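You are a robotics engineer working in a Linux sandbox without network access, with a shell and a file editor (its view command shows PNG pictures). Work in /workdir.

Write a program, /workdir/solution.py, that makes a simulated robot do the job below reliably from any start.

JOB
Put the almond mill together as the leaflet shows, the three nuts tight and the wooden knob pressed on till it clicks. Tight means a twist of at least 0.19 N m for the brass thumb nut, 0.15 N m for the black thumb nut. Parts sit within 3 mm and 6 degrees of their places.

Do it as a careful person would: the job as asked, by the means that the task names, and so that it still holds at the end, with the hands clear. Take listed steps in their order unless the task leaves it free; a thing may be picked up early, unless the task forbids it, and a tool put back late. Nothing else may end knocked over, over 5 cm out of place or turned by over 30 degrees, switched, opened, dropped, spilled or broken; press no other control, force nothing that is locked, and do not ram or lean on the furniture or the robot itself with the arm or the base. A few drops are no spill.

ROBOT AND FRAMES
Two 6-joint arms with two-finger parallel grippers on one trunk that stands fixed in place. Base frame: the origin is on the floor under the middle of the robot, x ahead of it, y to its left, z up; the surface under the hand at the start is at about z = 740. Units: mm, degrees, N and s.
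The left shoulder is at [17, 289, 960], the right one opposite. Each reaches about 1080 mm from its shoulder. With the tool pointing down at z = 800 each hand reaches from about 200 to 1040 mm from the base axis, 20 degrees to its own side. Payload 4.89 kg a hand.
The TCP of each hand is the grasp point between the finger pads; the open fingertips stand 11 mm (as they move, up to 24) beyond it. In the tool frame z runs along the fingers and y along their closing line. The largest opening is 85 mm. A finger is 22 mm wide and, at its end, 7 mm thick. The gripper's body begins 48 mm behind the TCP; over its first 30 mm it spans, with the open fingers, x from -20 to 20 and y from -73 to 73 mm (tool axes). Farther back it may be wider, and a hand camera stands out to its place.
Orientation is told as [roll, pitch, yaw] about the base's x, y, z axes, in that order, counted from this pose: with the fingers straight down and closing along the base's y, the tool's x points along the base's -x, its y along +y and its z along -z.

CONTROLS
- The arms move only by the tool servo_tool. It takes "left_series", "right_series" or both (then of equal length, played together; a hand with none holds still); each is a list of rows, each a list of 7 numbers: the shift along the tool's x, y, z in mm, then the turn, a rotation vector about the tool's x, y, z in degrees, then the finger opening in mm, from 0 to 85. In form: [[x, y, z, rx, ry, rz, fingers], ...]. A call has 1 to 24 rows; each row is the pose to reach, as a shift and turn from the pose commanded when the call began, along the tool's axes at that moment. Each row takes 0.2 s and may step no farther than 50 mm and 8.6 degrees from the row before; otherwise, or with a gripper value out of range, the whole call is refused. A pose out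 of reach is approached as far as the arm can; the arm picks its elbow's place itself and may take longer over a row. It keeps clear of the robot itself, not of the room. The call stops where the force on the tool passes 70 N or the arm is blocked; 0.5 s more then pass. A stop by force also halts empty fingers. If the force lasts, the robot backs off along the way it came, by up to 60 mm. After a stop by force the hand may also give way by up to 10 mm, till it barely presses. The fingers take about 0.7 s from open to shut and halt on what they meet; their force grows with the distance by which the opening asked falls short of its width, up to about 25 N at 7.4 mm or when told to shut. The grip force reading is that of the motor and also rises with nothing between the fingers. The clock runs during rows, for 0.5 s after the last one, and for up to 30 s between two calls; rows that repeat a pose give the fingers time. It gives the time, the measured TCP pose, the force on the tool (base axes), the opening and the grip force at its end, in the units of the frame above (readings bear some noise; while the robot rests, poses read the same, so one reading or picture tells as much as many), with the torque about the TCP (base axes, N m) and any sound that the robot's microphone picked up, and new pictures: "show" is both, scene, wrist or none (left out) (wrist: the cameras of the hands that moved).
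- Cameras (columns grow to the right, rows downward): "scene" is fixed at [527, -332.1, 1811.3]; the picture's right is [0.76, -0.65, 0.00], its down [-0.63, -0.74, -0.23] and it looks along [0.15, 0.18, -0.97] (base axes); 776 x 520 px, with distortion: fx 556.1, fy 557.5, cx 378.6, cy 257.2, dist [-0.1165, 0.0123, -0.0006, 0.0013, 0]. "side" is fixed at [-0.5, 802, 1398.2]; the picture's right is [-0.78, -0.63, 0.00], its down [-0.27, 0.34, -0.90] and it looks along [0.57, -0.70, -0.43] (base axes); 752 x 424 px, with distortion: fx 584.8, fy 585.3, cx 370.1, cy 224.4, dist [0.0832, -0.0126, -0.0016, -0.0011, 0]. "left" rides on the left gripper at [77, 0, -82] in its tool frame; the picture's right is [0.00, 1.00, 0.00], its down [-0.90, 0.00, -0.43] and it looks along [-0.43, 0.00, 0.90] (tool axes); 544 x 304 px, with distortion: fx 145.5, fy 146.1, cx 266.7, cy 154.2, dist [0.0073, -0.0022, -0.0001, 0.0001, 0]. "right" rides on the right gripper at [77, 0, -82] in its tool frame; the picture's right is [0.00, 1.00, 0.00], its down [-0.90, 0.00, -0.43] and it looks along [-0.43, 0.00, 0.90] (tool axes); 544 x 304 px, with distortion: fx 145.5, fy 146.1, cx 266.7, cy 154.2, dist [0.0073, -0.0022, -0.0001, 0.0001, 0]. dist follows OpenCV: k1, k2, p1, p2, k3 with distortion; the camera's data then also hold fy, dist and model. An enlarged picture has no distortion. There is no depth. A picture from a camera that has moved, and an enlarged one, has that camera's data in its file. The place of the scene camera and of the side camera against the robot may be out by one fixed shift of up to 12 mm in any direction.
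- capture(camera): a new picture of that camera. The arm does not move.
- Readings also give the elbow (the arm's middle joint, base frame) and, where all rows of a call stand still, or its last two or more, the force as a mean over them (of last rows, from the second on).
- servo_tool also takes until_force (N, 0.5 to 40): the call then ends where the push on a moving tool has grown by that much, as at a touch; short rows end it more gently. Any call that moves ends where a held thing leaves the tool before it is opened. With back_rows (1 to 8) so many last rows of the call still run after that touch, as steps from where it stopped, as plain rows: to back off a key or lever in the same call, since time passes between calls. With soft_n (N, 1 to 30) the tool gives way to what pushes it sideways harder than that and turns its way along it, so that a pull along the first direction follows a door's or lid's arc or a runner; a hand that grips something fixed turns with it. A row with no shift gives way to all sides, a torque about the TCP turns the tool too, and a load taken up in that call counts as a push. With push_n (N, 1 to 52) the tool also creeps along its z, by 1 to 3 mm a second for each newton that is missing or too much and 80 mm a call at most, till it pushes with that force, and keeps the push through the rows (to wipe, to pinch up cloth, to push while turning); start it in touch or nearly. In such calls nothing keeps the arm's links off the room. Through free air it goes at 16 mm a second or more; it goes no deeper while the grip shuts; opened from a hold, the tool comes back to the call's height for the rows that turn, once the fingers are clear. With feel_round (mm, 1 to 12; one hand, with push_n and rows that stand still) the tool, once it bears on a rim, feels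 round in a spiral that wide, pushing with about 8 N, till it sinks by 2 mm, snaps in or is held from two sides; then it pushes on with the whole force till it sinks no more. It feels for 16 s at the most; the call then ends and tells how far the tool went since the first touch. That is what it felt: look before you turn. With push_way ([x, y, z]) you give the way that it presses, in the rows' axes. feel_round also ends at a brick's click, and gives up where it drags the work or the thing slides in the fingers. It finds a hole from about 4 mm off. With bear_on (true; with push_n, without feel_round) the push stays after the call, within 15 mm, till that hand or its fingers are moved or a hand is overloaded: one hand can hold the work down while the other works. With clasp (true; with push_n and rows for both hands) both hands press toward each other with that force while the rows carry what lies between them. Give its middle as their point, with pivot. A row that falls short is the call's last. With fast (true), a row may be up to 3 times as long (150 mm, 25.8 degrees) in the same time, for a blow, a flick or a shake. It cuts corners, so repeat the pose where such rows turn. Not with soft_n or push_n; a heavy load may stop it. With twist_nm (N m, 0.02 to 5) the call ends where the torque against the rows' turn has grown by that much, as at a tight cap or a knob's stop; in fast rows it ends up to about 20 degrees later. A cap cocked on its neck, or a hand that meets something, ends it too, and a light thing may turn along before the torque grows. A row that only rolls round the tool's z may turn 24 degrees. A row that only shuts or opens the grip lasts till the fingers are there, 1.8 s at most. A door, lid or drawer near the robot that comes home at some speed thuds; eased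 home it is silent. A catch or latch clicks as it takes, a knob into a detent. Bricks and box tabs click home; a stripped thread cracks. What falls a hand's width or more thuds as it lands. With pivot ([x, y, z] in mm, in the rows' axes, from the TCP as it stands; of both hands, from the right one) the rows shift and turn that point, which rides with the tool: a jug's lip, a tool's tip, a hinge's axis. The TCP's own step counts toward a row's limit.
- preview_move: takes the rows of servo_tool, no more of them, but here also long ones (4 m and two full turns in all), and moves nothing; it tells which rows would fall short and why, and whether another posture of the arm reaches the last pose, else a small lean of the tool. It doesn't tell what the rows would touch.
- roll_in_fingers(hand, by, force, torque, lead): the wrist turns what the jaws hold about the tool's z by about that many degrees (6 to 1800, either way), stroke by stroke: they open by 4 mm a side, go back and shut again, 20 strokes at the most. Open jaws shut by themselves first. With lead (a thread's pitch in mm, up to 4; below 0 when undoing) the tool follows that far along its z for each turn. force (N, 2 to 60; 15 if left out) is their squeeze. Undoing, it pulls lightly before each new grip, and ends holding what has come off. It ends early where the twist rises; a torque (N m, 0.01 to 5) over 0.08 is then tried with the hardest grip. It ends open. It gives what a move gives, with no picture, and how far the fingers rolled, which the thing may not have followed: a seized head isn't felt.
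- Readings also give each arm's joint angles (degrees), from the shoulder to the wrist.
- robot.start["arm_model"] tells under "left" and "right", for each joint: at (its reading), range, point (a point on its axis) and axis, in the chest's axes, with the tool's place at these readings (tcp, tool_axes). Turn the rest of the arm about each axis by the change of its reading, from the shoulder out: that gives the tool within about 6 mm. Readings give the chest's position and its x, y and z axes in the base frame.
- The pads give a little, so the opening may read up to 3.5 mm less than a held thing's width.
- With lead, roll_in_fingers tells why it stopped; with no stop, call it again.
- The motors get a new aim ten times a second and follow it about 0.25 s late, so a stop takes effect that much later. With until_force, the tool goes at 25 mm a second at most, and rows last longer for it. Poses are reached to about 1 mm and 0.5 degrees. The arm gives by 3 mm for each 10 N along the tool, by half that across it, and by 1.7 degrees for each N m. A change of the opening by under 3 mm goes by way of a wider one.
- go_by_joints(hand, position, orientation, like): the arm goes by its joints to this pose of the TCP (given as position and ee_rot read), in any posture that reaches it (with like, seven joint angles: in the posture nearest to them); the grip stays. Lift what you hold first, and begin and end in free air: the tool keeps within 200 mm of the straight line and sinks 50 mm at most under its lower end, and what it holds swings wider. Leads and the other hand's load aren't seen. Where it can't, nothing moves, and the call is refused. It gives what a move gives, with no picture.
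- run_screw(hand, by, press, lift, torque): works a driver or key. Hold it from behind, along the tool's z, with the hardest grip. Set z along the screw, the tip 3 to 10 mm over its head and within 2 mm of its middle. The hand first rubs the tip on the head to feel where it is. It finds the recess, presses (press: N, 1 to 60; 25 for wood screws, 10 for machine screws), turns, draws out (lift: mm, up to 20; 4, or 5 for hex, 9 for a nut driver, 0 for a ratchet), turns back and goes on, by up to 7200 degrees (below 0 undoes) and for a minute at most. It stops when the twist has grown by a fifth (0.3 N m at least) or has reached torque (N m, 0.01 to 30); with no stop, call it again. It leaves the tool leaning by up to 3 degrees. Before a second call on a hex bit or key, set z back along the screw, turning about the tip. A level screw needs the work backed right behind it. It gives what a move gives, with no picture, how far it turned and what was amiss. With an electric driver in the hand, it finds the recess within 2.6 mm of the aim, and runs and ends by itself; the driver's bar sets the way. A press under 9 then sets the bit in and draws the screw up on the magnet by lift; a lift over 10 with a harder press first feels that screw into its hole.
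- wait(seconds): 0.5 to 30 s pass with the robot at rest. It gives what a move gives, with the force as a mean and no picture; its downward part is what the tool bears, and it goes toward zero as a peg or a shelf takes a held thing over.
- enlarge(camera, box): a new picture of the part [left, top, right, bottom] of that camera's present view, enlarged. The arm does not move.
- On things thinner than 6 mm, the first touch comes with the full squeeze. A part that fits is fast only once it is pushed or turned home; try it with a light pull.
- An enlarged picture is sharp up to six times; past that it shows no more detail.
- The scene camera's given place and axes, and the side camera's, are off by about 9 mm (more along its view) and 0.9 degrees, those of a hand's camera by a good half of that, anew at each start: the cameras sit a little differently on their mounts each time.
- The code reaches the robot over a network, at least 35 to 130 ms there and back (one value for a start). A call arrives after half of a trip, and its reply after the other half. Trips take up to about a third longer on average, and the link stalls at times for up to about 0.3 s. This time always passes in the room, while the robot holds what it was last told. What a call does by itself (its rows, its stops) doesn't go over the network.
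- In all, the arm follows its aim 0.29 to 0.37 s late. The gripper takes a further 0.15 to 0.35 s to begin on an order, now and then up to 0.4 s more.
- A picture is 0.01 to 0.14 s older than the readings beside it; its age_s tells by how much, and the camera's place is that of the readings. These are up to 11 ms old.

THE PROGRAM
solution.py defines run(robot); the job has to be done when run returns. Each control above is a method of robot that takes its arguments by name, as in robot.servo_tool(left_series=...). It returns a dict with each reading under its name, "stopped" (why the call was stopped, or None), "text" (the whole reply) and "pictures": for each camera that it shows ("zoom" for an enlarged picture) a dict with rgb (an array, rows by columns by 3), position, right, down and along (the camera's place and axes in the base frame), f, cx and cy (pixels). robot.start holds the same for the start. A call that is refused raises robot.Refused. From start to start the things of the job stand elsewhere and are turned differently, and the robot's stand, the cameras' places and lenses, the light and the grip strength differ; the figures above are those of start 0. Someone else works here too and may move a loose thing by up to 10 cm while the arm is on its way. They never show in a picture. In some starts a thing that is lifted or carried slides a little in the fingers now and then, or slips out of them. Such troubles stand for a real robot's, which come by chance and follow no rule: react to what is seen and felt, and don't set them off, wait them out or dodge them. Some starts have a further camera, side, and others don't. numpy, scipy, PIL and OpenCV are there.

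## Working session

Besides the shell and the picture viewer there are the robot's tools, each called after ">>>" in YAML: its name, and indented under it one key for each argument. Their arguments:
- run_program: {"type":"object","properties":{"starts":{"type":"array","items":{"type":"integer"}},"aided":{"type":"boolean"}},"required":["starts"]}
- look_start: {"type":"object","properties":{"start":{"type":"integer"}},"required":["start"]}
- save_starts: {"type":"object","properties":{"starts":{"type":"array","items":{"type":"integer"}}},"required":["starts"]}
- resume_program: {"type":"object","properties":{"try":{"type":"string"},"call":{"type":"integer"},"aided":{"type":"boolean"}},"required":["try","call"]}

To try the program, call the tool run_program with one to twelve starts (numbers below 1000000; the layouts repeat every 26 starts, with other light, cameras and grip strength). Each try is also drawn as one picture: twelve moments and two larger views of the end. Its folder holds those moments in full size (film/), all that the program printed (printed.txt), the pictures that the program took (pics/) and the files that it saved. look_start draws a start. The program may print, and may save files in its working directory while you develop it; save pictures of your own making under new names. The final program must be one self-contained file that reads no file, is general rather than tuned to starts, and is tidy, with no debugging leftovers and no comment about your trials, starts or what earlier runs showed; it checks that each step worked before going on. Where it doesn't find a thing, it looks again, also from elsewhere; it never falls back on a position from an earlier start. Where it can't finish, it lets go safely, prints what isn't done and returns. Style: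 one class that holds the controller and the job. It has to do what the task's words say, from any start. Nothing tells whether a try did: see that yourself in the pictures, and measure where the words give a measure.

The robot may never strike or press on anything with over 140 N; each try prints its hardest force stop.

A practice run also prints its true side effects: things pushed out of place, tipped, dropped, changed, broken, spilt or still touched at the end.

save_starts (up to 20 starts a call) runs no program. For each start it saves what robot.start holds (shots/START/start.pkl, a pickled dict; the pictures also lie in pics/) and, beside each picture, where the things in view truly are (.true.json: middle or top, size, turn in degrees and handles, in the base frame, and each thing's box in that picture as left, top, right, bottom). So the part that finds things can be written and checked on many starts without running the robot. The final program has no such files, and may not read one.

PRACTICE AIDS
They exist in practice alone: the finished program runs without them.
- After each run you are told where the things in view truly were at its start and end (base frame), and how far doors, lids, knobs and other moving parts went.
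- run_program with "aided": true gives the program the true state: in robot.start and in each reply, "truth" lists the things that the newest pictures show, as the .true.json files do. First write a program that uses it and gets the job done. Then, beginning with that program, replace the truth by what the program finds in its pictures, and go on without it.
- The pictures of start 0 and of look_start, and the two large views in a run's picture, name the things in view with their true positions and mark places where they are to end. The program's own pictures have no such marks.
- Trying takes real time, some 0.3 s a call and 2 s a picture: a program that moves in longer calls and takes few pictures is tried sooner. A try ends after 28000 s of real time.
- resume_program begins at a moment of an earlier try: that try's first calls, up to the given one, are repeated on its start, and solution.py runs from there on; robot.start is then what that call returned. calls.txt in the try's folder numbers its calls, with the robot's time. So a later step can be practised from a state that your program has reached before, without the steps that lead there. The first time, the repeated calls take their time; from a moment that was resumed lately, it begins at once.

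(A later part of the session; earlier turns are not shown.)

```bash
cd /workdir/dev; sed -n 271,524p src/e_ctrl.py
```

```text
    def look_at(self, hand, thing, margin):
        return self.look(hand, apply(thing.pose, thing.kind.form.skin), margin)

    def edges(self, view, thing, at):
        covers = [(t.kind.form, t.pose, 0.6) for t in self.things if t is not thing]
        return edges_seen(view, thing.kind, at, covers)

    def fit_on_level(self, view, thing, reach, turn, at=None):
        """Where the thing is in the view, within reach mm and turn degrees of where it was thought to be."""
        at = thing.pose if at is None else at
        turn_step, step = np.degrees(1.0 / thing.kind.form.radius), max(1.0, reach / 16)
        turns = [turned(thing.kind, at, angle) for angle in span(turn, turn_step * step)]
        at = search(view, self.edges(view, thing, at), turns, level_shifts(reach, step), step)[0]
        turns = [turned(thing.kind, at, angle) for angle in span(min(turn, 4 * turn_step), 0.6 * turn_step)]
        return match(view, self.edges(view, thing, at), turns, level_shifts(3, 0.6), 0.6, on_plane, [2, 2, 0.15, 3])

    def find_mill(self, hand):
        """Looks at the mill, as far as it is built and in sight, and follows it if it has shifted a little."""
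        view = self.look(hand, np.vstack([apply(t.pose, t.kind.form.skin) for t in self.mill()]), 0)
        each = [(t.seat, self.edges(view, t, t.pose)) for t in self.mill()]
        edges = Rec(points=np.vstack([apply(seat, e.points) for seat, e in each]),
                    tangents=np.vstack([e.tangents @ seat[:3, :3].T for seat, e in each]))
        if len(edges.points) < 80:
            return
        fit = refine(view, edges, partial(on_plane, self.body.pose), [0.2, 0.2, 0, 0.1])
        turns = [self.body.pose @ spin(angle) for angle in span(4, 0.7)]
        wider = match(view, edges, turns, level_shifts(8, 0.8), 0.8, on_plane, [1, 1, 0, 1])
        fit = wider if wider.support > fit.support + 0.06 else fit
        if fit.support < 0.4:
            raise Trouble("the mill is not where it was")
        self.move_body(fit.pose)

    def move_body(self, at):
        for thing in self.mill():
            thing.pose = at @ thing.seat

    def views_round_body(self, hand):
        target = apply(self.body.pose, [0, 0, 60])
        heading = self.posture(hand, [pointing(target, 0)]).heading[0]
        for turn, least_tilt in ((-110, 0), (-30, 35), (35, 0), (110, 25)):
            for tilt, height in product(range(least_tilt, 50, 10), (175, 215)):
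                spot = pointing(target, heading, tilt) @ spin(turn) @ shift(-35, 0, -height)
                if self.gaps(hand, [spot], FULL_OPENING).min() > 10:
                    self.travel(hand, spot, FULL_OPENING)
                    yield self.tool(hand), self.look_at(hand, self.body, 18)
                    break

    def calibrate(self, hand):
        """Finds how the hand's camera sits on its mount, and the body's pose, from views all round the body."""
        def misses(x):
            at = nudged(self.body.pose, [*x[6:9], 0, 0, x[9]]) @ middle
            each = [untwist(inv(at) @ tool @ CAMERA_MOUNT @ twist(x[:6]) @ s @ middle) / [0.2, 0.2, 0.4, 0.2, 0.2, 0.1]
                    for tool, s in seen]
            return np.concatenate([*each, x[:6] / [5, 5, 8, 0.6, 0.6, 0.6], [(at[2, 3] - 60 - TABLE_HEIGHT) / 0.3]])

        views, middle = list(self.views_round_body(hand)), shift(z=60)
        for rough in (True, False, False):
            seen = []
            for tool, view in views:
                view.camera, at = tool @ self.mount[hand], self.body.pose
                if rough:
                    at = self.fit_on_level(view, self.body, 20, 3).pose
                    shifts = lattice(span(7.5, 1.5), span(7.5, 1.5), span(12, 1.5))
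                    at = search(view, self.edges(view, self.body, at), [at], shifts, 1.5)[0]
                fit = refine(view, self.edges(view, self.body, at), partial(in_space, at), [5, 5, 8, 1, 1, 1], (6, 4, 2.5, 2, 2))
                if fit.support > 0.5:
                    seen.append((tool, inv(view.camera) @ fit.pose))
            if len(seen) < 3:
                raise Trouble(f"the {hand} camera does not see the body well")
            found = least_squares(misses, np.zeros(10), loss="soft_l1", f_scale=2)
            self.mount[hand] = CAMERA_MOUNT @ twist(found.x[:6])
            self.move_body(nudged(self.body.pose, [*found.x[6:9], 0, 0, found.x[9]]))
        if np.sqrt(np.mean(found.fun ** 2)) > 3:
            raise Trouble(f"the {hand} camera's views of the body disagree")
        self.table.pose[2, 3] = self.body.pose[2, 3]
        self.calibrated.append(hand)

    # ------------------------------------------------------------ taking hold

    def grips(self, thing):
        """The ways to hold a thing as it lies, each as the tool's pose in the thing's frame."""
        kind, tip, long = thing.kind, finger_tip(thing.kind.width), thing.kind.grip_x is not None
        places, arounds = [kind.grip_x or 0], range(0, 360, 180 if long else 15)
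        if thing.cramped and long:
            places += list(kind.form.middle[0] + span(0.15, 0.075) * (kind.form.hi - kind.form.lo)[0])
            arounds = lattice(arounds, span(30 * (kind.width < 40), 15)).sum(1)
        shifts = lattice(span(10, 1), [0], np.arange(-24, 16, 0.5))
        corners = shifts[:, None] + [[-11, 0, tip], [11, 0, tip]]
        found = []
        for x, around, tilt in product(places, arounds, range(-165, 181, 15)):
            band = np.array([[x, 0, z] for z in np.linspace(*kind.band, 9)])
            grip = pointing(band.mean(0), around, tilt) @ shift(z=-tip)
            tool = thing.pose @ grip
            rides_up = long and around % 180 and abs(tilt) % 150 == 15
            if tool[2, 2] > -np.cos(np.radians(MOST_TILT)) or abs(tool[2, 1]) > 0.14 or rides_up:
                continue
            on_pad = apply(inv(grip), band) - shifts[:, None]
            inset = np.minimum(11 - abs(on_pad[..., 0]), np.minimum(tip - on_pad[..., 2], on_pad[..., 2] - tip + 37))
            cover = np.clip(inset + 0.5, 0, 3.5).mean(1) / 3.5 - 0.004 * length(shifts)
            cover[apply(tool, corners)[..., 2].min(1) < self.table_height() + 1.3] = 0
            if abs(tilt) <= 90:
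                cover[apply(grip, corners)[..., 2].min(1) < kind.floor] = 0
            if cover.max() > 0.15:
                makeshift = thing.cramped * (abs(x - kind.form.middle[0]) / 30 + abs(skew_of(kind, grip)) / 10)
                found.append(Rec(at=grip @ shift(*shifts[cover.argmax()]),
                                 cost=np.degrees(np.arccos(min(-tool[2, 2], 1))) / 18 + 1 - cover.max() + makeshift))
        return sorted(found, key=lambda g: g.cost)

    def hover_height(self, thing, tool):
        """How far to raise the tool from its grip for the fingers to be well above the thing."""
        top = apply(thing.pose, thing.kind.form.skin)[:, 2].max()
        return top + 30 - apply(tool, gripper(round(thing.kind.width)).skin)[:, 2].min()

    @staticmethod
    def open_for(thing, grip):
        """The opening with which the fingers come down round the thing."""
        return min(FULL_OPENING, thing.kind.width + (5 if thing.cramped else 12) + 0.9 * abs(skew_of(thing.kind, grip)))

    def pick_cost(self, hand, thing, grip, ignore=()):
        tool = thing.pose @ grip
        if self.posture(hand, [tool]).room.min() < 0:
            return np.inf
        stroke = [raised(tool, h) for h in np.linspace(0, self.hover_height(thing, tool), 3)]
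        return crowding(self.gaps(hand, stroke, self.open_for(thing, grip), ignore=ignore, care=0.4 if thing.cramped else 1))

    def picking(self, thing, ignore=()):
        """The cost of some way to take the thing, infinite if there is none."""
        costs = (self.pick_cost(hand, thing, grip.at, ignore) for grip, hand in product(self.grips(thing), SIDES))
        return next((cost for cost in costs if cost < np.inf), np.inf)

    def plan(self, thing, goals, place_cost, hands=SIDES):
        """The best hand, grip and goal among those with which the thing can be both taken and placed."""
        best, known = Rec(cost=np.inf), {}
        for grip, hand in product(self.grips(thing), hands):
            if grip.cost + 2.5 > best.cost:
                break
            rolls = self.posture(hand, [self.tool(hand), thing.pose @ grip.at, *(g @ grip.at for g in goals)]).roll
            taking = grip.cost + self.pick_cost(hand, thing, grip.at) + abs(rolls[1] - rolls[0]) / 300
            taking += length(thing.pose[:2, 3] - self.tool(hand)[:2, 3]) / 1500
            for goal, roll in zip(goals, rolls[2:]) if taking < best.cost else ():
                key = hand, *np.rint((goal @ grip.at)[:3] * [20, 20, 20, 0.5]).ravel()
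                if key not in known:
                    known[key] = place_cost(hand, goal, grip.at)
                cost = taking + known[key] + abs(roll - rolls[1]) / 300
                if cost < best.cost:
                    best = Rec(cost=cost, hand=hand, grip=grip.at, goal=goal)
        return best if best.cost < np.inf else None

    def lowering_cost(self, thing, lift, upright=False):
        """A place_cost for bringing the thing straight down from lift mm above its goal."""
        def cost(hand, goal, grip):
            tool = goal @ grip
            if tool[2, 2] > -np.cos(np.radians(3 if upright else MOST_TILT)):
                return np.inf
            if self.posture(hand, [tool]).room.min() < 0:
                return np.inf
            stroke = [raised(tool, h) for h in np.linspace(0, lift, int(lift / 30) + 2)]
            return crowding(self.gaps(hand, stroke, release_opening(thing.kind.width), ignore=[thing]))
        return cost

    def take(self, thing, plan):
        """Looks at the thing from just above, grips it and lifts it. False if it lies otherwise than planned for."""
        hand, kind = plan.hand, thing.kind
        self.park(self.other(hand))
        planned = thing.pose @ plan.grip
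        height = self.hover_height(thing, planned)
        self.travel(hand, raised(planned, height), self.open_for(thing, plan.grip))
        self.find_loose(hand, thing)
        moved = abs(untwist(inv(planned) @ thing.pose @ plan.grip)).max()
        if moved > 9 or self.pick_cost(hand, thing, plan.grip) == np.inf:
            return False
        tool, pivot = thing.pose @ plan.grip, shift(apply(plan.grip, [0, 0, finger_tip(kind.width)])[0])
        thing.pose = thing.pose @ pivot @ spin(skew_of(kind, plan.grip)) @ inv(pivot)
        self.close_on(hand, thing, tool, height * UP, kind.width)
        self.line(hand, raised(self.tool(hand), 35), 15)
        self.exits[hand] = []
        self.check_hold(hand)
        return True

    def close_on(self, hand, thing, tool, back, width):
        """Comes up to the tool pose from back, and shuts the fingers on the thing where it is this wide."""
        opening = self.opening[hand]
        self.line(hand, shift(*back - 25 * unit(back)) @ tool)
        met = self.touch(hand, tool, 8)
        if not met:
            self.set_fingers(hand, 0)
        if met or not -4.5 < self.width(hand) - width < 2.5:
            self.set_fingers(hand, opening)
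            self.line(hand, shift(*back) @ tool)
            raise Trouble(f"the fingers did not get hold of the {thing.kind.name}")
        off = untwist(inv(self.tool(hand)) @ tool) * [1, 0, 1, 0, 1, 0]
        thing.held, thing.gripped, self.load[hand] = twist(off) @ inv(tool) @ thing.pose, width, thing

    def find_loose(self, hand, thing):
        """Looks closely at where a loose part lies, and which way round."""
        kind, reach = thing.kind, 12 if thing.sighted is None else 17
        turn = 0 if looks_round(kind, thing.pose) else 45 if kind.turns == 90 and stands(thing.pose) else 8
        view = self.look_at(hand, thing, reach + 2)
        fit = self.fit_on_level(view, thing, reach, turn)
        if len(kind.rests) > 1 and kind is not COLLAR:
            other = self.fit_on_level(view, thing, reach, turn, end_for_end(kind, thing.pose))
            fit = other if other.support > fit.support + 0.06 else fit
        if fit.support < 0.4:
            if thing.sighted is not None:
                self.misses.append((kind, thing.sighted[:3, 3]))
            raise Trouble(f"the {kind.name} is not where it was")
        self.confirm(thing, fit.pose)

    def fit_any_way(self, view, thing, reach):
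        """The fits of the likeliest among all the ways in which the part could lie near where it was thought to be."""
        kind, guesses = thing.kind, []
        spot = [*apply(thing.pose, kind.form.middle)[:2], self.table_height()]
        for rest in kind.rests:
            whole = 15 if looks_round(kind, rest) else kind.turns if stands(rest) else 360
            each = []
            for yaw in range(0, whole, 15):
                at = lying(kind, rest, spot, yaw)
                turns = [turned(kind, at, angle) for angle in span(5 * (whole > 15), np.degrees(1.5 / kind.form.radius))]
                each.append(search(view, self.edges(view, thing, at), turns, level_shifts(reach, 1.2), 1.2))
            guesses += sorted(each, key=lambda guess: -guess[1])[:3]
        return [self.fit_on_level(view, thing, 2, 0 if looks_round(kind, at) else 8, at) for at, _ in guesses]

    def check_hold(self, hand):
        """Looks at how the load sits between the pads, and follows it if it has slid."""
        def in_pads(at, x):
            return tool @ twist([*x[:3], x[5], x[3], 0]) @ inv(tool) @ at @ spin(x[4])

        def slid(turns, sigma):
            tipped = [in_pads(thing.pose, [0, 0, 0, *t]) for t in turns]
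            shifts = lattice(span(7, 0.7), [0], span(9, 0.7)) @ tool[:3, :3].T
            return match(view, edges, tipped, shifts, 0.7, in_pads, [1.5, 0.2, 1.5, 3, skew, sigma])

        thing = self.load[hand]
        view, tool, long = self.look_at(hand, thing, 10), self.tool(hand), thing.kind.grip_x is not None
        edges, skew = self.edges(view, thing, thing.pose), 3 if thing.kind.turns == 90 else 1 if long else 0.2
        fit = refine(view, edges, partial(in_pads, thing.pose), [1, 0.1, 0.3, 0.7, skew, 0.1])
        wider = slid(lattice(span(14, 2), span(1.5 * long, 1.5), [0]), 0.2)
        if max(fit.support, wider.support) < 0.6:
            askew = slid(lattice(span(10, 2.5), [0], span(8, 2)), 2)
            wider = askew if askew.support > wider.support + 0.15 else wider
        self.log("  hold", thing.kind.name, untwist(inv(tool) @ fit.pose @ inv(thing.held)), round(fit.support, 2), untwist(inv(tool) @ wider.pose @ inv(thing.held)), round(wider.support, 2), self.true_hold(hand))  # DEV
        if wider.support > fit.support + (0.06 if long else 0.13):
            if length(untwist(inv(tool) @ wider.pose @ inv(thing.held))) > 3: self.say("  slid", thing.kind.name, self.n, untwist(inv(tool) @ wider.pose @ inv(thing.held)), round(fit.support, 2), round(wider.support, 2))  # DEV
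            fit = wider
        thing.pose, thing.held = fit.pose, inv(tool) @ fit.pose

    def let_go(self, hand, lift):
        thing, self.load[hand] = self.load[hand], None
        thing.held = None
        self.set_fingers(hand, release_opening(thing.gripped))
        if lift:
            self.line(hand, raised(self.tool(hand), lift), 30)
```

```bash
cd /workdir/dev; cat src/f_find.py; cat harness.py
```

```text
    # ------------------------------------------------------------ finding things

    def chart_bench(self, camera):
        """A map of the bench from the scene camera or a hand's, with the robot's arms struck out."""
        size, views = self.lens[camera].size, []
        eye = self.tool(camera) @ self.mount[camera] if camera in SIDES else None
        for corner in lattice(*(np.linspace(0, side * (1 - TILE), 3) for side in size)):
            reply = self.call("enlarge", camera=camera, box=[*corner.tolist(), *(corner + TILE * size).tolist()])
            views.append(make_view(reply["pictures"]["zoom"], eye))
        chart = make_map(views, self.table_height())
        mark_wood(chart)
        self.strike_arms(chart, 6)
        return chart

    def strike_arms(self, chart, rim):
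        for hand in SIDES:
            strike_out(chart, gripper(round(self.width(hand))), self.tool(hand), rim)
            arm = self.posture(hand, [self.tool(hand)])
            for ball, radius in zip(arm.balls[0], arm.radii):
                if ball[2] + 2 * radius < chart.camera[2, 3]:
                    strike_out(chart, Rec(solids=[cylinder(radius, -radius, radius)]), shift(*ball), rim)

    def missing(self):
        """The kinds of the kit whose place is not known."""
        kinds = list(KIT)
        for thing in self.things:
            kinds.pop([kind is thing.kind for kind in kinds].index(True))
        return kinds

    def on_bench(self, kind):
        return [t for t in self.things if t.kind is kind and t.seat is None]

    def mill(self):
        return [t for t in self.things if t.seat is not None]

    def corrected(self, form, at):
        """A pose by the scene camera, less what that camera has been off by at the places nearby."""
        if not self.scene_errors:
            return at
        places, errors = np.array(self.scene_errors).transpose(1, 0, 2)
        weights = 1 / (length(places - apply(at, form.middle)) ** 2 + 30 ** 2) ** 1.5
        return shift(*-np.average(errors, 0, weights)) @ at

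    def sight(self, thing):
        """Takes the thing's pose as one that the scene camera gave."""
        thing.sighted, thing.pose = thing.pose, self.corrected(thing.kind.form, thing.pose)
        return thing

    def confirm(self, thing, at):
        """Takes a thing's pose from a close look, and learns from it how far off the scene camera is there."""
        if thing.sighted is not None:
            seen, true = (apply(p, thing.kind.form.middle) for p in (thing.sighted, at))
            self.scene_errors.append((seen, (seen - true) * [1, 1, 0]))
        thing.pose, thing.sighted = at, None
        for other in [*self.room, *self.strangers, *self.things]:
            if other.sighted is not None:
                other.pose = self.corrected(other.kind.form, other.sighted)

    def survey(self):
        """Finds the room, the mill and every loose part with the scene camera."""
        for hand in SIDES:
            self.park(hand)
        chart = self.chart_bench("scene")
        if not self.room:
            walls = [fixture([box(0, 500, -2000, 2000, 0, 1500)], wall_pose(chart, heading), 12) for heading in (0, -90)]
            self.room = [self.sight(thing) for thing in [make_thing(LEAFLET, find_leaflet(chart), 10), *walls]]
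            self.front_edge = wall_pose(chart, 180)
        strike_out(chart, LEAFLET.form, self.room[0].sighted, 8)
        self.things = [t for t in self.mill() if t is self.body or t.stage < self.stage]
        carried = [(t.kind.form, t.seat) for t in self.things if t is not self.body] + self.placing
        found = find_parts(chart, self.missing() + [BODY] * bool(self.body), carried)
        doubtful = [s for s in found if any(s.kind is kind and length(s.pose[:3, 3] - place) < 6 for kind, place in self.misses)]
        self.things += [self.sight(make_thing(s.kind, s.pose)) for s in found if s.kind is not BODY and not among(s, doubtful)]
        sighted = next((s.pose for s in found if s.kind is BODY), None)
        if sighted is None and self.body:
            for thing in self.mill():
                strike_out(chart, thing.kind.form, thing.pose, 45)
        self.strike_arms(chart, 45)
        unknown = [*strangers(chart), *((box(*np.c_[s.kind.form.lo, s.kind.form.hi].ravel()), s.pose) for s in doubtful)]
        self.strangers = [self.sight(fixture([solid], at, 3)) for solid, at in unknown]
        self.say("survey", [k.name for k in self.missing()], [(t.pose[:2, 3].round(), t.kind.form.hi.round()) for t in self.strangers if t.pose[1, 3] < 330])  # DEV
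        self.locate_mill(sighted)

    def locate_mill(self, sighted):
        """Finds the body exactly, unless the scene camera shows it where it is known to be."""
        if self.body is None:
            self.body = self.search_for(BODY)[0] if sighted is None else make_thing(BODY, sighted)
            self.body.seat, self.body.margin = shift(), 0.7
            self.things = [self.body, *(t for t in self.things if t is not self.body)]
        elif sighted is not None:
            off = untwist(inv(self.body.pose) @ self.corrected(BODY.form, sighted))
            if length(off[:2]) < 4 and abs(wrap(off[5], 180)) < 2.5 and len(self.calibrated) == len(SIDES):
                return
        if sighted is not None:
            self.move_body(self.corrected(BODY.form, sighted))
        self.find_body()
        for hand in SIDES:
            if hand not in self.calibrated:
                self.calibrate(hand)
                self.park(hand)
        if sighted is not None:
            self.scene_errors = [(place, error) for place, error in self.scene_errors if length(place - sighted[:3, 3]) > 100]
            self.body.sighted = sighted
            self.confirm(self.body, self.body.pose)

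    def vantage(self, target, height):
        """A hand, and a pose clear of everything, from which its camera looks down on the target from this height."""
        def cost(choice):
            hand, tool = choice
            return (crowding(self.gaps(hand, [tool], FULL_OPENING) - 25) + length((tool - self.tool(hand))[:3, 3]) / 200
                    + length((tool @ CAMERA_MOUNT)[:2, 3] - target[:2]) / 50)

        choices = [(hand, pointing((target[0] - back, target[1], self.table_height() + height), yaw))
                   for hand in SIDES for back in (0, 60, 120, 200, 300) for yaw in (0, 180)]
        return cheapest(choices, cost, "no place to look from")

    def find_body(self):
        """Looks from well above at where the body stands, and which way round."""
        body, rough = self.body, self.body.pose
        hand, tool = self.vantage(rough[:3, 3], 320)
        self.travel(hand, tool, FULL_OPENING)
        view = self.look_at(hand, body, 50)
        fits = []
        for at in (rough, rough @ spin(180)):
            self.move_body(at)
            fits.append(self.fit_on_level(view, body, 45, 4))
        fit = fits[int(fits[1].support > fits[0].support + 0.04)]
        self.move_body(fit.pose)
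        if fit.support < 0.4:
            raise Trouble("the mill body is not where it was")
        if not self.scene_errors:
            body.sighted = rough
            self.confirm(body, fit.pose)
        if self.calibrated:
            self.travel(hand, raised(tool, -40))
            self.find_mill(hand)
        self.park(hand)

    def look_over(self, point):
        """Brings an empty hand to where its camera sees this point of the mill closely, and returns the hand."""
        def cost(choice):
            hand, turn, tool = choice
            return (crowding(self.gaps(hand, [tool], 40) - 10) + abs(turn) / 90 + length(tool[:3, 3] - point) / 40
                    + length((tool - self.tool(hand))[:3, 3]) / 400)

        front = bearing(self.body.pose[:3, 1])
        choices = [(hand, turn, pointing(point, front + turn, tilt) @ shift(z=-distance)) for hand in SIDES
                   for turn in (0, 40, -40, 180) for tilt in (0, 20) for distance in (65, 100, 150)]
        hand, _, tool = cheapest(choices, cost, "no place to look at the mill from")
        self.park(self.other(hand))
        self.travel(hand, tool, 40)
        self.find_mill(hand)
        return hand

    def left_on_mill(self, kind, seat, reach, back=UP):
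        """A part that was lost sight of and has come to rest on its seat or up to reach mm before it, or None."""
        self.placing = [(kind.form, seat)]
        if not among(kind, self.missing()):
            return None
        thing = make_thing(kind, self.body.pose @ seat, 1.0)
        stretch = np.vstack([apply(shift(*d * back) @ seat, kind.form.skin) for d in (0, reach)])
        hand = self.look_over(apply(self.body.pose, (stretch.min(0) + stretch.max(0)) / 2))
        view, fits = self.look(hand, apply(self.body.pose, stretch), 8), []
        turns = span(45, 6) if kind.turns == 90 else [0]
        shifts = np.vstack([level_shifts(1.4, 0.7) + d * self.body.pose[:3, :3] @ back for d in span(5, 0.7)])
        for depth in np.arange(0, reach + 5, 10):
            at = self.body.pose @ shift(*depth * back) @ seat
            fits.append(match(view, self.edges(view, thing, at), [at @ spin(a) for a in turns], shifts, 0.7,
                              in_space, [1, 1, 1, 3, 3, 2]))
        fit = max(fits, key=lambda f: f.support)
        self.say("  left on mill", kind.name, untwist(inv(thing.pose) @ fit.pose), round(fit.support, 2), fit.count)  # DEV
        if fit.support < 0.5:
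            return None
        thing.pose = fit.pose
        self.things.append(thing)
        return thing

    def search_for(self, kind):
        """Looks over the bench with the hands' cameras, from place after place, until a part of this kind shows."""
        for place in LOOKOUTS:
            hand, tool = self.vantage(np.array(place), 360)
            self.park(self.other(hand))
            self.travel(hand, tool, FULL_OPENING)
            chart = self.chart_bench(hand)
            for thing in [self.room[0], *self.things]:
                strike_out(chart, thing.kind.form, thing.pose, 8)
            for sighting in find_parts(chart, self.missing(), []):
                self.things.append(make_thing(sighting.kind, sighting.pose))
                middle = apply(sighting.pose, sighting.kind.form.middle)
                self.strangers = [t for t in self.strangers if gap(t.kind.form.solids[0], apply(inv(t.pose), middle)) > 10]
            if self.on_bench(kind):
                return self.on_bench(kind)
        raise Trouble(f"no {kind.name} is in sight")



# ================================================================ DEV
import sys, pickle, os, time, glob, traceback, json
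np.set_printoptions(suppress=True, precision=2, linewidth=170)
KINDS = {k.name: k for k in (BODY, DRAWER, BUSH, SPINDLE, CONE, RING, HOPPER, BRIDGE, BRASS_NUT, COLLAR, CRANK, BLACK_NUT, KNOB, BLOCK, LEAFLET)}
def truth_pose(t):
    k = KINDS[t['name']]; at = pose([*t['centre'][:2], t['foot_top_z'][0]], t['yaw'])
    if k is DRAWER: at = at @ spin(90) @ shift(-28.5)
    if k is CRANK: at = at @ shift(-38.1)
    return at
class Pk(pickle.Pickler):
    def persistent_id(s, o):
        return o.name if isinstance(o, Rec) and getattr(o, 'name', None) in KINDS and hasattr(o, 'creases') else None
class Up(pickle.Unpickler):
    def persistent_load(s, n): return KINDS[n]
_refine = refine
DBG = Rec(n=0, job=None)
def overlay(view, edges, at, name, note=''):
    im = view.rgb[..., ::-1].astype(np.uint8).copy()
    if len(edges.points):
        for q in edge_pixels(view, edges, at)[0]: cv2.circle(im, tuple(np.int32(np.clip(q * 16, -1e6, 1e6))), 9, (0, 0, 255), -1, cv2.LINE_AA, 4)
    cv2.putText(im, note, (2, 12), 0, .42, (255, 255, 0)); os.makedirs('fit', exist_ok=True); cv2.imwrite(f'fit/{name}.jpg', im)
_match = match
def report(view, edges, f):
    if DBG.job is not None and not getattr(DBG, 'quiet', False):
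        DBG.n += 1; who = '/'.join(x.name for x in traceback.extract_stack()[-4:-2])
        note = f'{DBG.job.n}.{DBG.n} {who} sup {f.support:.2f} n {f.count}'
        overlay(view, edges, f.pose, f'{DBG.job.n:03d}_{DBG.n}', note); DBG.job.log('  fit', note, f.x, '->', f.pose[:3, 3], round(bearing(f.pose[:3, 0]), 1))
    return f
def refine(view, edges, *a, **k):
    return report(view, edges, _refine(view, edges, *a, **k))
def match(view, edges, *a):
    DBG.quiet = True; f = _match(view, edges, *a); DBG.quiet = False
    return report(view, edges, f)
class Dev(MillJob):
    def __init__(s, robot):
        DBG.job = s; s.logf = open('log.txt', 'w'); os.makedirs('ck', exist_ok=True)
        if 'arm_model' in robot.start and robot.start.get('clock', 0) == 0:
            MillJob.__init__(s, robot); s.n = 0; s.resumed = False
        else:
            cands = []
            for t, c in RESUME:
                st = Up(open(f'/workdir/runs/{t}/ck/{c}.pkl', 'rb')).load()
                cands.append((abs(st['readings']['clock'] - robot.start.get('clock', st['readings']['clock'])) + sum(length(np.subtract(st['readings'][h + '_position'], robot.start.get(h + '_position', st['readings'][h + '_position']))) for h in SIDES), len(cands), st))
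            s.__dict__.update(min(cands)[2]); s.robot = robot; s.resumed = True; s.readings.update(robot.start)
    def log(s, *a):
        print(*a, file=s.logf, flush=True)
    def say(s, *a):
        if not str(a[0]).startswith(globals().get('QUIET', ('done', '  seen', '  crank', '  drawer', '  caught'))): print(*a)
        s.log(*a)
    def save(s):
        st = {k: v for k, v in s.__dict__.items() if k not in ('robot', 'logf')}; st['readings'] = {k: v for k, v in s.readings.items() if k != 'pictures'}
        Pk(open(f'ck/{s.n}.pkl', 'wb')).dump(st)
    def call(s, control, **a):
        s.save(); r = MillJob.call(s, control, **a); s.n += 1; DBG.n = 0
        who = '/'.join(f.name for f in traceback.extract_stack()[:-1] if f.name not in ('play', 'line', '<module>', 'run', 'call', '_run_module_as_main', '_run_code', 'look_at'))[-60:]
        hs = [h for h in SIDES if h + '_series' in a or a.get('hand') == h]
        o = {k: v for k, v in a.items() if not k.endswith('series') and k not in ('box', 'hand', 'camera')}
        txt = [l for l in r['text'].split('\n') if not l.startswith(('left', 'right', 'clock', 'chest', 'hardest press', 'picture', 'truth'))] if hs or control == 'wait' else ''
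        s.last = (f"{s.n} t{s.readings['clock']:.0f} {who} {control if control != 'servo_tool' else ''} {o or ''} " + ' '.join(
            f"{h[0].upper()} {r[h + '_position']} {r[h + '_ee_rot']} F{r[h + '_contact_force']} T{r[h + '_wrist_torque']} w{r[h + '_width']}" for h in hs) + f" {r['stopped'] or ''} {' | '.join(txt)[:400]}")
        s.log(s.last); return r
    def seed(s):
        s.things = [make_thing(KINDS[t['name']], truth_pose(t)) for t in s.readings['truth'] if t['name'] in KINDS]
        s.body = [t for t in s.things if t.kind is BODY][0]; s.body.margin = 0.7; s.body.seat = shift()
    def true_off(s, thing, at):
        c = [t for t in s.readings.get('truth') or [] if t['name'] == thing.kind.name]
        if not c: return ''
        t = min(c, key=lambda t: length((truth_pose(t) - at)[:3, 3])); d = (truth_pose(t) - at)[:3, 3]
        return f"T{d} yaw {wrap(bearing(truth_pose(t)[:3, 0]) - bearing(at[:3, 0]), thing.kind.turns or 1):.0f} tilt {t['tilt']}"
    def true_hold(s, hand): return s.true_off(s.load[hand], s.load[hand].pose)
    wh = []
    def where(s): s.wh = s.wh + [s.stage]; return '/'.join(f.name for f in traceback.extract_tb(sys.exc_info()[2])[1:])
    def stop_here(s):
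        s.save(); return s.stage >= globals().get('STOP', 99) or s.wh.count(s.stage) >= globals().get('MOST', 3)
    def first(s, kind):
        return [t for t in s.things if t.kind is kind and t.seat is None][0]
    def show(s, *kinds):
        for t in s.readings.get('truth') or []:
            if any(t['name'] == k.name for k in kinds):
                rel = inv(s.body.pose) @ truth_pose(t); s.say('   T', t['name'], rel[:3, 3], 'yaw', round(bearing(rel[:3, 0])), 'tilt', t['tilt'])
```

```bash
cd /workdir/dev; sed -n 1,345p src/g_job.py
```

```text
    # ------------------------------------------------------------ bringing parts

    def movable(self):
        return [t for t in self.things if t.seat is None and not among(t.kind, (BLOCK, SPINDLE))]

    def blockers(self, cost, keep):
        """As few loose parts as must go for cost(things to ignore) to be finite. None if that would not help."""
        blockers = [t for t in self.movable() if t is not keep]
        if cost(blockers) == np.inf:
            return None
        for thing in sorted(blockers, key=lambda t: -t.kind.form.radius):
            rest = [t for t in blockers if t is not thing]
            blockers = rest if cost(rest) < np.inf else blockers
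        return blockers

    def free_up(self, thing):
        """Sets aside the parts that keep the fingers from the thing or, if there are none, the thing itself."""
        blockers = self.blockers(partial(self.picking, thing), thing)
        if blockers is None:
            thing.cramped = True
            blockers = self.blockers(partial(self.picking, thing), thing)
        for other in blockers or ():
            self.set_aside(other)
        if thing.cramped or not blockers:
            self.set_aside(thing)

    def fetch(self, thing, goals, place_cost, hands=SIDES):
        """Takes the thing in a grip that suits one of the goals, making room or setting it down elsewhere if need be."""
        for _ in range(6):
            plan = self.plan(thing, goals, place_cost, hands)
            if plan is None:
                self.free_up(thing)
            elif self.take(thing, plan):
                return plan
        raise Trouble(f"no way to take the {thing.kind.name}")

    def room_at(self, points, ignore):
        """How far each point is from the nearest thing."""
        return np.min([gap(solid, apply(inv(thing.pose), points)) for thing in [*self.room, *self.strangers, *self.things]
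                       if not among(thing, ignore) for solid in thing.kind.form.solids], axis=0)

    def from_edge(self, points):
        return -apply(inv(self.front_edge), points)[..., 0]

    def free_spots(self, thing):
        """A few places on the bench with room all round, best in the reach of both hands, the best first."""
        spots = lattice(np.arange(380, 860, 25), np.arange(-450, 260, 25), [self.table_height() + 4])
        reserved = [gap(BODY_AND_LANE, apply(inv(at), spots)) for at in [self.body.pose, *self.track]]
        room = np.min([self.room_at(spots, [thing]), self.from_edge(spots) - 30, *reserved], axis=0) - thing.kind.form.radius
        cost = length(spots - thing.pose[:3, 3]) / 8 + length(spots[:, :2] - [560, -40]) / 8 - np.minimum(room, 80)
        for hand in SIDES:
            cost += 60 * (self.posture(hand, [shift(*spot + 70 * UP) @ DOWN for spot in spots]).reach < 3)
        cost += 100 * (length(spots - thing.pose[:3, 3]) < 40)
        chosen = []
        for k in np.argsort(cost):
            if room[k] > 15 and len(chosen) < 4 and all(length(spots[k] - spot) > 90 for spot in chosen):
                chosen.append(spots[k] - [0, 0, 4])
        return chosen

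    @staticmethod
    def resting(kind, rest, spot):
        """The poses in which a part can lie on the spot in this way."""
        centred = shift(*apply(rest, kind.form.middle)[:2] * -1) @ rest
        return [pose(spot, yaw) @ centred @ spin(a) for yaw in range(0, 360, 30)
                for a in range(0, 360, 15 if kind.grip_x is None and not stands(rest) else 360)]

    def set_aside(self, thing):
        """Moves a part to a free spot, as near to upright as one grip can bring it."""
        thing.cramped = thing.cramped or self.picking(thing) == np.inf
        for rest, spot in product(thing.kind.rests, self.free_spots(thing)):
            for _ in range(3):
                plan = self.plan(thing, self.resting(thing.kind, rest, spot), self.lowering_cost(thing, 50))
                if plan is None:
                    break
                if self.take(thing, plan):
                    return self.put_down(plan.hand, plan.goal)
        raise Trouble(f"no way to move the {thing.kind.name}")

    def put_back(self, hand):
        """Sets what the hand holds down on a free spot."""
        thing = self.load[hand]
        cost = self.lowering_cost(thing, 50)
        for rest, spot in product(thing.kind.rests, self.free_spots(thing)):
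            least, goal = min(((cost(hand, at, inv(thing.held)) + length(untwist(inv(thing.pose) @ at)[3:]) / 60, at)
                               for at in self.resting(thing.kind, rest, spot)), key=lambda pair: pair[0])
            if least < np.inf:
                return self.put_down(hand, goal)
        raise Trouble(f"no place to set the {thing.kind.name} down")

    def holding(self, hand, at):
        """The tool pose that holds the load at this pose."""
        return at @ inv(self.load[hand].held)

    def put_down(self, hand, goal):
        self.travel(hand, self.holding(hand, raised(goal, 45)))
        self.check_hold(hand)
        self.line(hand, self.holding(hand, raised(goal, 8)))
        self.touch(hand, self.holding(hand, raised(goal, -2)), 4, 3)
        thing = self.load[hand]
        self.let_go(hand, 50)
        thing.pose, thing.cramped = goal, False

    def loose(self, kind):
        """The loose part of this kind that is easiest to bring to the body."""
        found = self.on_bench(kind) or self.search_for(kind)
        return min(found, key=lambda t: (len(found) > 1 and self.picking(t) == np.inf,
                                         length((t.pose - self.body.pose)[:3, 3]) - 1000 * t.pose[2, 2]))

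    def built(self, kind):
        return next(t for t in self.things if t.kind is kind and t.seat is not None)

    def hold_over(self, hand, seat, lift):
        """Carries the load to lift mm over its seat and takes fresh bearings there."""
        self.travel(hand, self.holding(hand, raised(self.body.pose @ seat, lift)))
        self.find_mill(hand)
        self.check_hold(hand)
        self.tare(hand)

    def bring(self, kind, seat, lift, upright=False):
        """Fetches a part and holds it over its seat. Returns the hand and the seat, turned as it suits."""
        thing = self.loose(kind)
        goals = [self.body.pose @ seat @ spin(a) for a in range(0, 360, kind.turns or 15)]
        plan = self.fetch(thing, goals, self.lowering_cost(thing, lift, upright))
        seat = inv(self.body.pose) @ plan.goal
        self.hold_over(plan.hand, seat, lift)
        return plan.hand, seat

    # ------------------------------------------------------------ feeling parts into place

    def tare(self, hand):
        self.call("wait", seconds=0.5)
        self.free_force[hand] = self.force(hand)

    def aim(self, hand, goal, point=(0, 0, 0), back=UP):
        """Brings a point of the tool to its place, as exactly as the joints resolve across the way back."""
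        self.line(hand, shift(*3 * back) @ goal)
        for k in range(4):
            miss = apply(goal, point) - apply(self.tool(hand), point)
            if k and length(np.cross(miss, back)) < 0.3:
                break
            self.line(hand, shift(*miss + 2 * (k % 2) * back) @ self.tool(hand))

    def probe(self, hand, step):
        """Moves the tool by so little that it cannot press hard, and returns the push that it then meets."""
        goal = shift(*step) @ self.tool(hand)
        self.play(hand, self.between(hand, [self.tool(hand), goal], 3) + [goal] * 2)
        return (self.free_force[hand] - self.force(hand)) @ unit(step)

    def to_go(self, hand, at, back=UP):
        """How far the load still is from this pose, along the way back."""
        return (self.load[hand].pose - at)[:3, 3] @ back

    def advance(self, hand, at, short, back=UP):
        """Moves the load straight on until it is short mm from this pose."""
        for _ in range(4):
            way = self.to_go(hand, at, back) - short
            if way < 2 or not self.touch(hand, shift(*-way * back) @ self.tool(hand), 6):
                return
            if (self.force(hand) - self.free_force[hand]) @ back > 5:
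                break
        raise Trouble(f"the {self.load[hand].kind.name} met something")

    def feel_past(self, hand, at, catch, turns=(), back=UP):
        """Eases the load past a rim that lies catch mm before its place, and returns that place as it was felt."""
        thing = self.load[hand]
        across = unit(np.cross(back, [0.6, 0.8, 0] if back[2] else UP))
        ring = [np.cos(a) * across + np.sin(a) * np.cross(back, across) for a in np.radians([0, 180, 60, 240, 120, 300])]
        tries = [np.zeros(6), *([0, 0, 0, 0, 0, a] for a in turns), *([*r * d, 0, 0, 0] for r in (0.9, 1.8) for d in ring)]
        self.advance(hand, at, catch + 6, back)
        steers = 3
        while tries:
            change = tries.pop(0)
            tried = nudged(at, change)
            self.aim(hand, self.holding(hand, shift(*(catch + 2.5) * back) @ tried), thing.held[:3, 3], back)
            step = self.to_go(hand, at, back) - catch + 1.6
            for _ in range(4):
                if self.probe(hand, -step * back) > 4.2:
                    break
                if self.to_go(hand, at, back) < catch - 2.8:
                    return tried
                step = 2.0
            sideways = np.cross(back, np.cross(self.force(hand) - self.free_force[hand], back))
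            self.say("  caught", thing.kind.name, self.n, catch, np.array(change, float), round(self.to_go(hand, at, back), 1), self.force(hand) - self.free_force[hand], self.true_off(thing, at))  # DEV
            if steers and length(sideways) > 1.5:
                steers -= 1
                tries.insert(0, np.add(change, [*unit(sideways), 0, 0, 0]))
            self.line(hand, shift(*7 * back) @ self.tool(hand))
            self.check_hold(hand)
        raise Trouble(f"the {thing.kind.name} does not go on")

    def press_home(self, hand, at, back=UP, push=2.0):
        """Takes the load the last of the way and makes sure that it bears on its seat with this push."""
        self.advance(hand, at, 3, back)
        step = self.to_go(hand, at, back) + 1.0
        for _ in range(2 + round(push / 2)):
            if self.probe(hand, -step * back) > push:
                break
            step = 1.4
        if not -2 - push / 2 < self.to_go(hand, at, back) < 2:
            raise Trouble(f"the {self.load[hand].kind.name} does not reach its seat")

    def settle(self, thing, seat):
        """Counts the thing as part of the mill, at this pose on the body."""
        thing.seat, thing.pose, thing.margin = seat, self.body.pose @ seat, 1.0
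        thing.stage = thing.stage or self.stage

    def check_seated(self, hand, thing):
        """Looks whether the part is in its place, and notes how it is turned."""
        view, kind = self.look_at(hand, thing, 8), thing.kind
        at = self.fit_on_level(view, thing, 3, 15 if kind.turns == 90 else 0).pose
        fit = refine(view, self.edges(view, thing, at), partial(in_space, at), [1, 1, 1, 1, 1, 1 if kind.turns else 0], (6, 4, 2.5, 2))
        off = untwist(inv(thing.pose) @ fit.pose)
        self.say("  seen", kind.name, off, round(fit.support, 2), fit.count, self.true_off(thing, thing.pose))  # DEV
        if fit.support < 0.35 or abs(off[2]) > 2.5:
            raise Trouble(f"the {kind.name} is not in its place")
        if kind.turns == 90:
            self.settle(thing, thing.seat @ spin(off[5]))

    def lower_onto(self, kind, seat, entry, catches, turns=()):
        """Lowers a part onto its seat. It is clear entry mm above that, and could catch at the heights given."""
        hand, seat = self.bring(kind, seat, entry + 25)
        thing, at = self.load[hand], self.body.pose @ seat
        self.line(hand, self.holding(hand, raised(at, entry + 6)))
        for catch in catches:
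            at = self.feel_past(hand, at, catch, turns if catch == catches[-1] else ())
        self.press_home(hand, at)
        self.let_go(hand, entry + 35)
        self.settle(thing, seat @ spin(untwist(inv(self.body.pose @ seat) @ at)[5]))
        return hand, thing

    def stack(self, kind, seat, entry, catches, turns=()):
        thing = self.left_on_mill(kind, seat, entry)
        off = thing and untwist(inv(self.body.pose @ seat) @ thing.pose)
        if thing and abs(off[2]) < 2:
            self.settle(thing, seat @ spin(off[5]))
        else:
            self.check_seated(*self.lower_onto(kind, seat, entry, catches, turns))

    # ------------------------------------------------------------ the drawer

    def drawer_cost(self, drawer, ignore=()):
        """A place_cost for bringing the drawer down before its slot and sliding it half in."""
        def cost(hand, goal, grip):
            stroke = [goal @ shift(x, 0, z) @ grip for x, z in ((-91, 60), (-91, 30), (-91, 2), (-65, 2), (-36, 2))]
            if self.posture(hand, stroke).room.min() < 0:
                return np.inf
            load = Rec(kind=DRAWER, held=inv(grip))
            return (crowding(self.gaps(hand, stroke, release_opening(DRAWER.width), ignore=[drawer, *ignore]))
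                    + crowding(self.gaps(hand, stroke, DRAWER.width, load, ignore=[drawer, self.body, *ignore]))
                    + 1.5 * (grip[0, 0] < 0))
        return cost

    def slide_mill(self, suits):
        """Slides the body away from what stands before its slot, to where suits(things to ignore) is finite."""
        def way_cost(way):
            swept = np.vstack([footprint + k * way for k in np.linspace(0.2, 1, 5)])
            if self.room_at(swept, [body, *self.movable()]).min() < 5 or self.from_edge(swept).min() < 40:
                return np.inf
            self.move_body(shift(*way - 15 * unit(way)) @ start)
            least = suits(self.movable())
            self.move_body(start)
            return least + length(way) / 30

        def grip_cost(choice):
            hand, tool = choice
            stroke = [shift(*k * way + h * UP) @ tool for k in (0, 0.5, 1) for h in (0, 60, 130)]
            return (crowding(self.gaps(hand, stroke, FULL_OPENING, ignore=[body]))
                    + self.pick_cost(hand, body, inv(start) @ tool))

        body, start = self.body, self.body.pose
        footprint = apply(start, lattice(span(85, 17), span(60, 15), [3]))
        ways = [(start @ spin(a))[:3, 1] * d for a in (0, 30, -30) for d in range(40, 220, 20)]
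        way = cheapest(ways, way_cost, "no place for the mill with room before its slot")
        self.track = [shift(*k * way) @ start for k in (0.5, 1)]
        for thing in self.movable():
            points = apply(thing.pose, thing.kind.form.skin)
            if min(cdist(footprint + k * way, points).min() for k in (0.5, 1)) < 22:
                self.set_aside(thing)
        self.track = []
        socket = apply(start, [0, 0, BODY.floor + finger_tip(BODY.width)])
        tools = [pointing(socket, bearing(way) + a) for a in (90, -90, 65, -65, 115, -115)]
        hand, tool = cheapest(product(SIDES, tools), grip_cost, "no way to take hold of the mill body")
        self.park(self.other(hand))
        self.travel(hand, raised(tool, 130), self.open_for(body, inv(start) @ tool))
        self.find_mill(hand)
        self.close_on(hand, body, body.pose @ inv(start) @ tool, 130 * UP, BODY.width)
        self.touch(hand, shift(*way) @ self.tool(hand), 35)
        self.exits[hand] = [self.tool(hand)[:3, 3] + 130 * UP]
        self.let_go(hand, 130)
        self.move_body(pose([*body.pose[:2, 3], start[2, 3]], bearing(start[:3, 0])))
        self.find_body()

    def make_room_for(self, drawer):
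        def cost(ignore):
            home, sliding = self.body.pose @ DRAWER_SEAT, self.drawer_cost(drawer, ignore)
            return min(sliding(hand, home, grip.at) for hand in SIDES for grip in grips)

        grips = self.grips(make_thing(DRAWER, self.body.pose @ DRAWER_SEAT))[:6]
        if self.blockers(cost, drawer) is None:
            self.slide_mill(cost)
        for thing in self.blockers(cost, drawer) or ():
            self.set_aside(thing)

    def slide_drawer_in(self):
        drawer = self.loose(DRAWER)
        self.make_room_for(drawer)
        hand = self.fetch(drawer, [self.body.pose @ DRAWER_SEAT], self.drawer_cost(drawer)).hand
        self.hold_over(hand, DRAWER_SEAT @ shift(-91), 60)
        at = self.body.pose @ DRAWER_SEAT @ shift(z=3.1)
        back = -at[:3, 0]
        self.line(hand, self.holding(hand, at @ shift(-91, 0, 45)))
        self.advance(hand, at @ shift(-91), 0)
        self.exits[hand].insert(0, self.tool(hand)[:3, 3])
        at = self.feel_past(hand, at, 83.3, back=back)
        self.advance(hand, at, 36, back)
        self.probe(hand, -2 * UP)
        self.let_go(hand, 55)
        self.exits[hand] = []
        self.settle(drawer, DRAWER_SEAT @ shift(-36))

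    def find_drawer(self, hand):
        """Looks at how far the drawer stands out of its slot."""
        drawer = self.built(DRAWER)
        self.find_mill(hand)
        view, at = self.look_at(hand, drawer, 8), drawer.pose
        fit = match(view, self.edges(view, drawer, at), [at], span(8, 0.5)[:, None] * at[:3, 0], 0.5,
                    in_space, [2, 0.7, 0.5, 0.3, 1, 1])
        if fit.support < 0.4:
            raise Trouble("the flour drawer is not in its slot")
        self.settle(drawer, inv(self.body.pose) @ fit.pose)
        self.say("  drawer", untwist(inv(DRAWER_SEAT) @ drawer.seat), fit.support)  # DEV
        return -(inv(DRAWER_SEAT) @ drawer.seat)[0, 3]

    def shut_drawer(self):
        """Takes the drawer by its knob and eases it home."""
        def cost(choice):
            hand, grip = choice
            stroke = [drawer.pose @ shift(z=45) @ grip, drawer.pose @ grip, self.body.pose @ DRAWER_SEAT @ grip]
            return (crowding(self.gaps(hand, stroke, 30, ignore=[drawer])) + 3 * (1 + grip[2, 2])
                    + length((stroke[0] - self.tool(hand))[:3, 3]) / 300 + 0.5 * (grip[0, 0] > 0))

        drawer = self.built(DRAWER)
        grips = [pointing((-22, 0, 20.8), around, sign * tilt) @ shift(z=8 - finger_tip(DRAWER_KNOB))
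                 for tilt in (0, 15, 30, 45) for around, sign in ((0, 1), (180, -1))]
        hand, grip = cheapest(product(SIDES, grips), cost, "no way to reach the drawer's knob")
```

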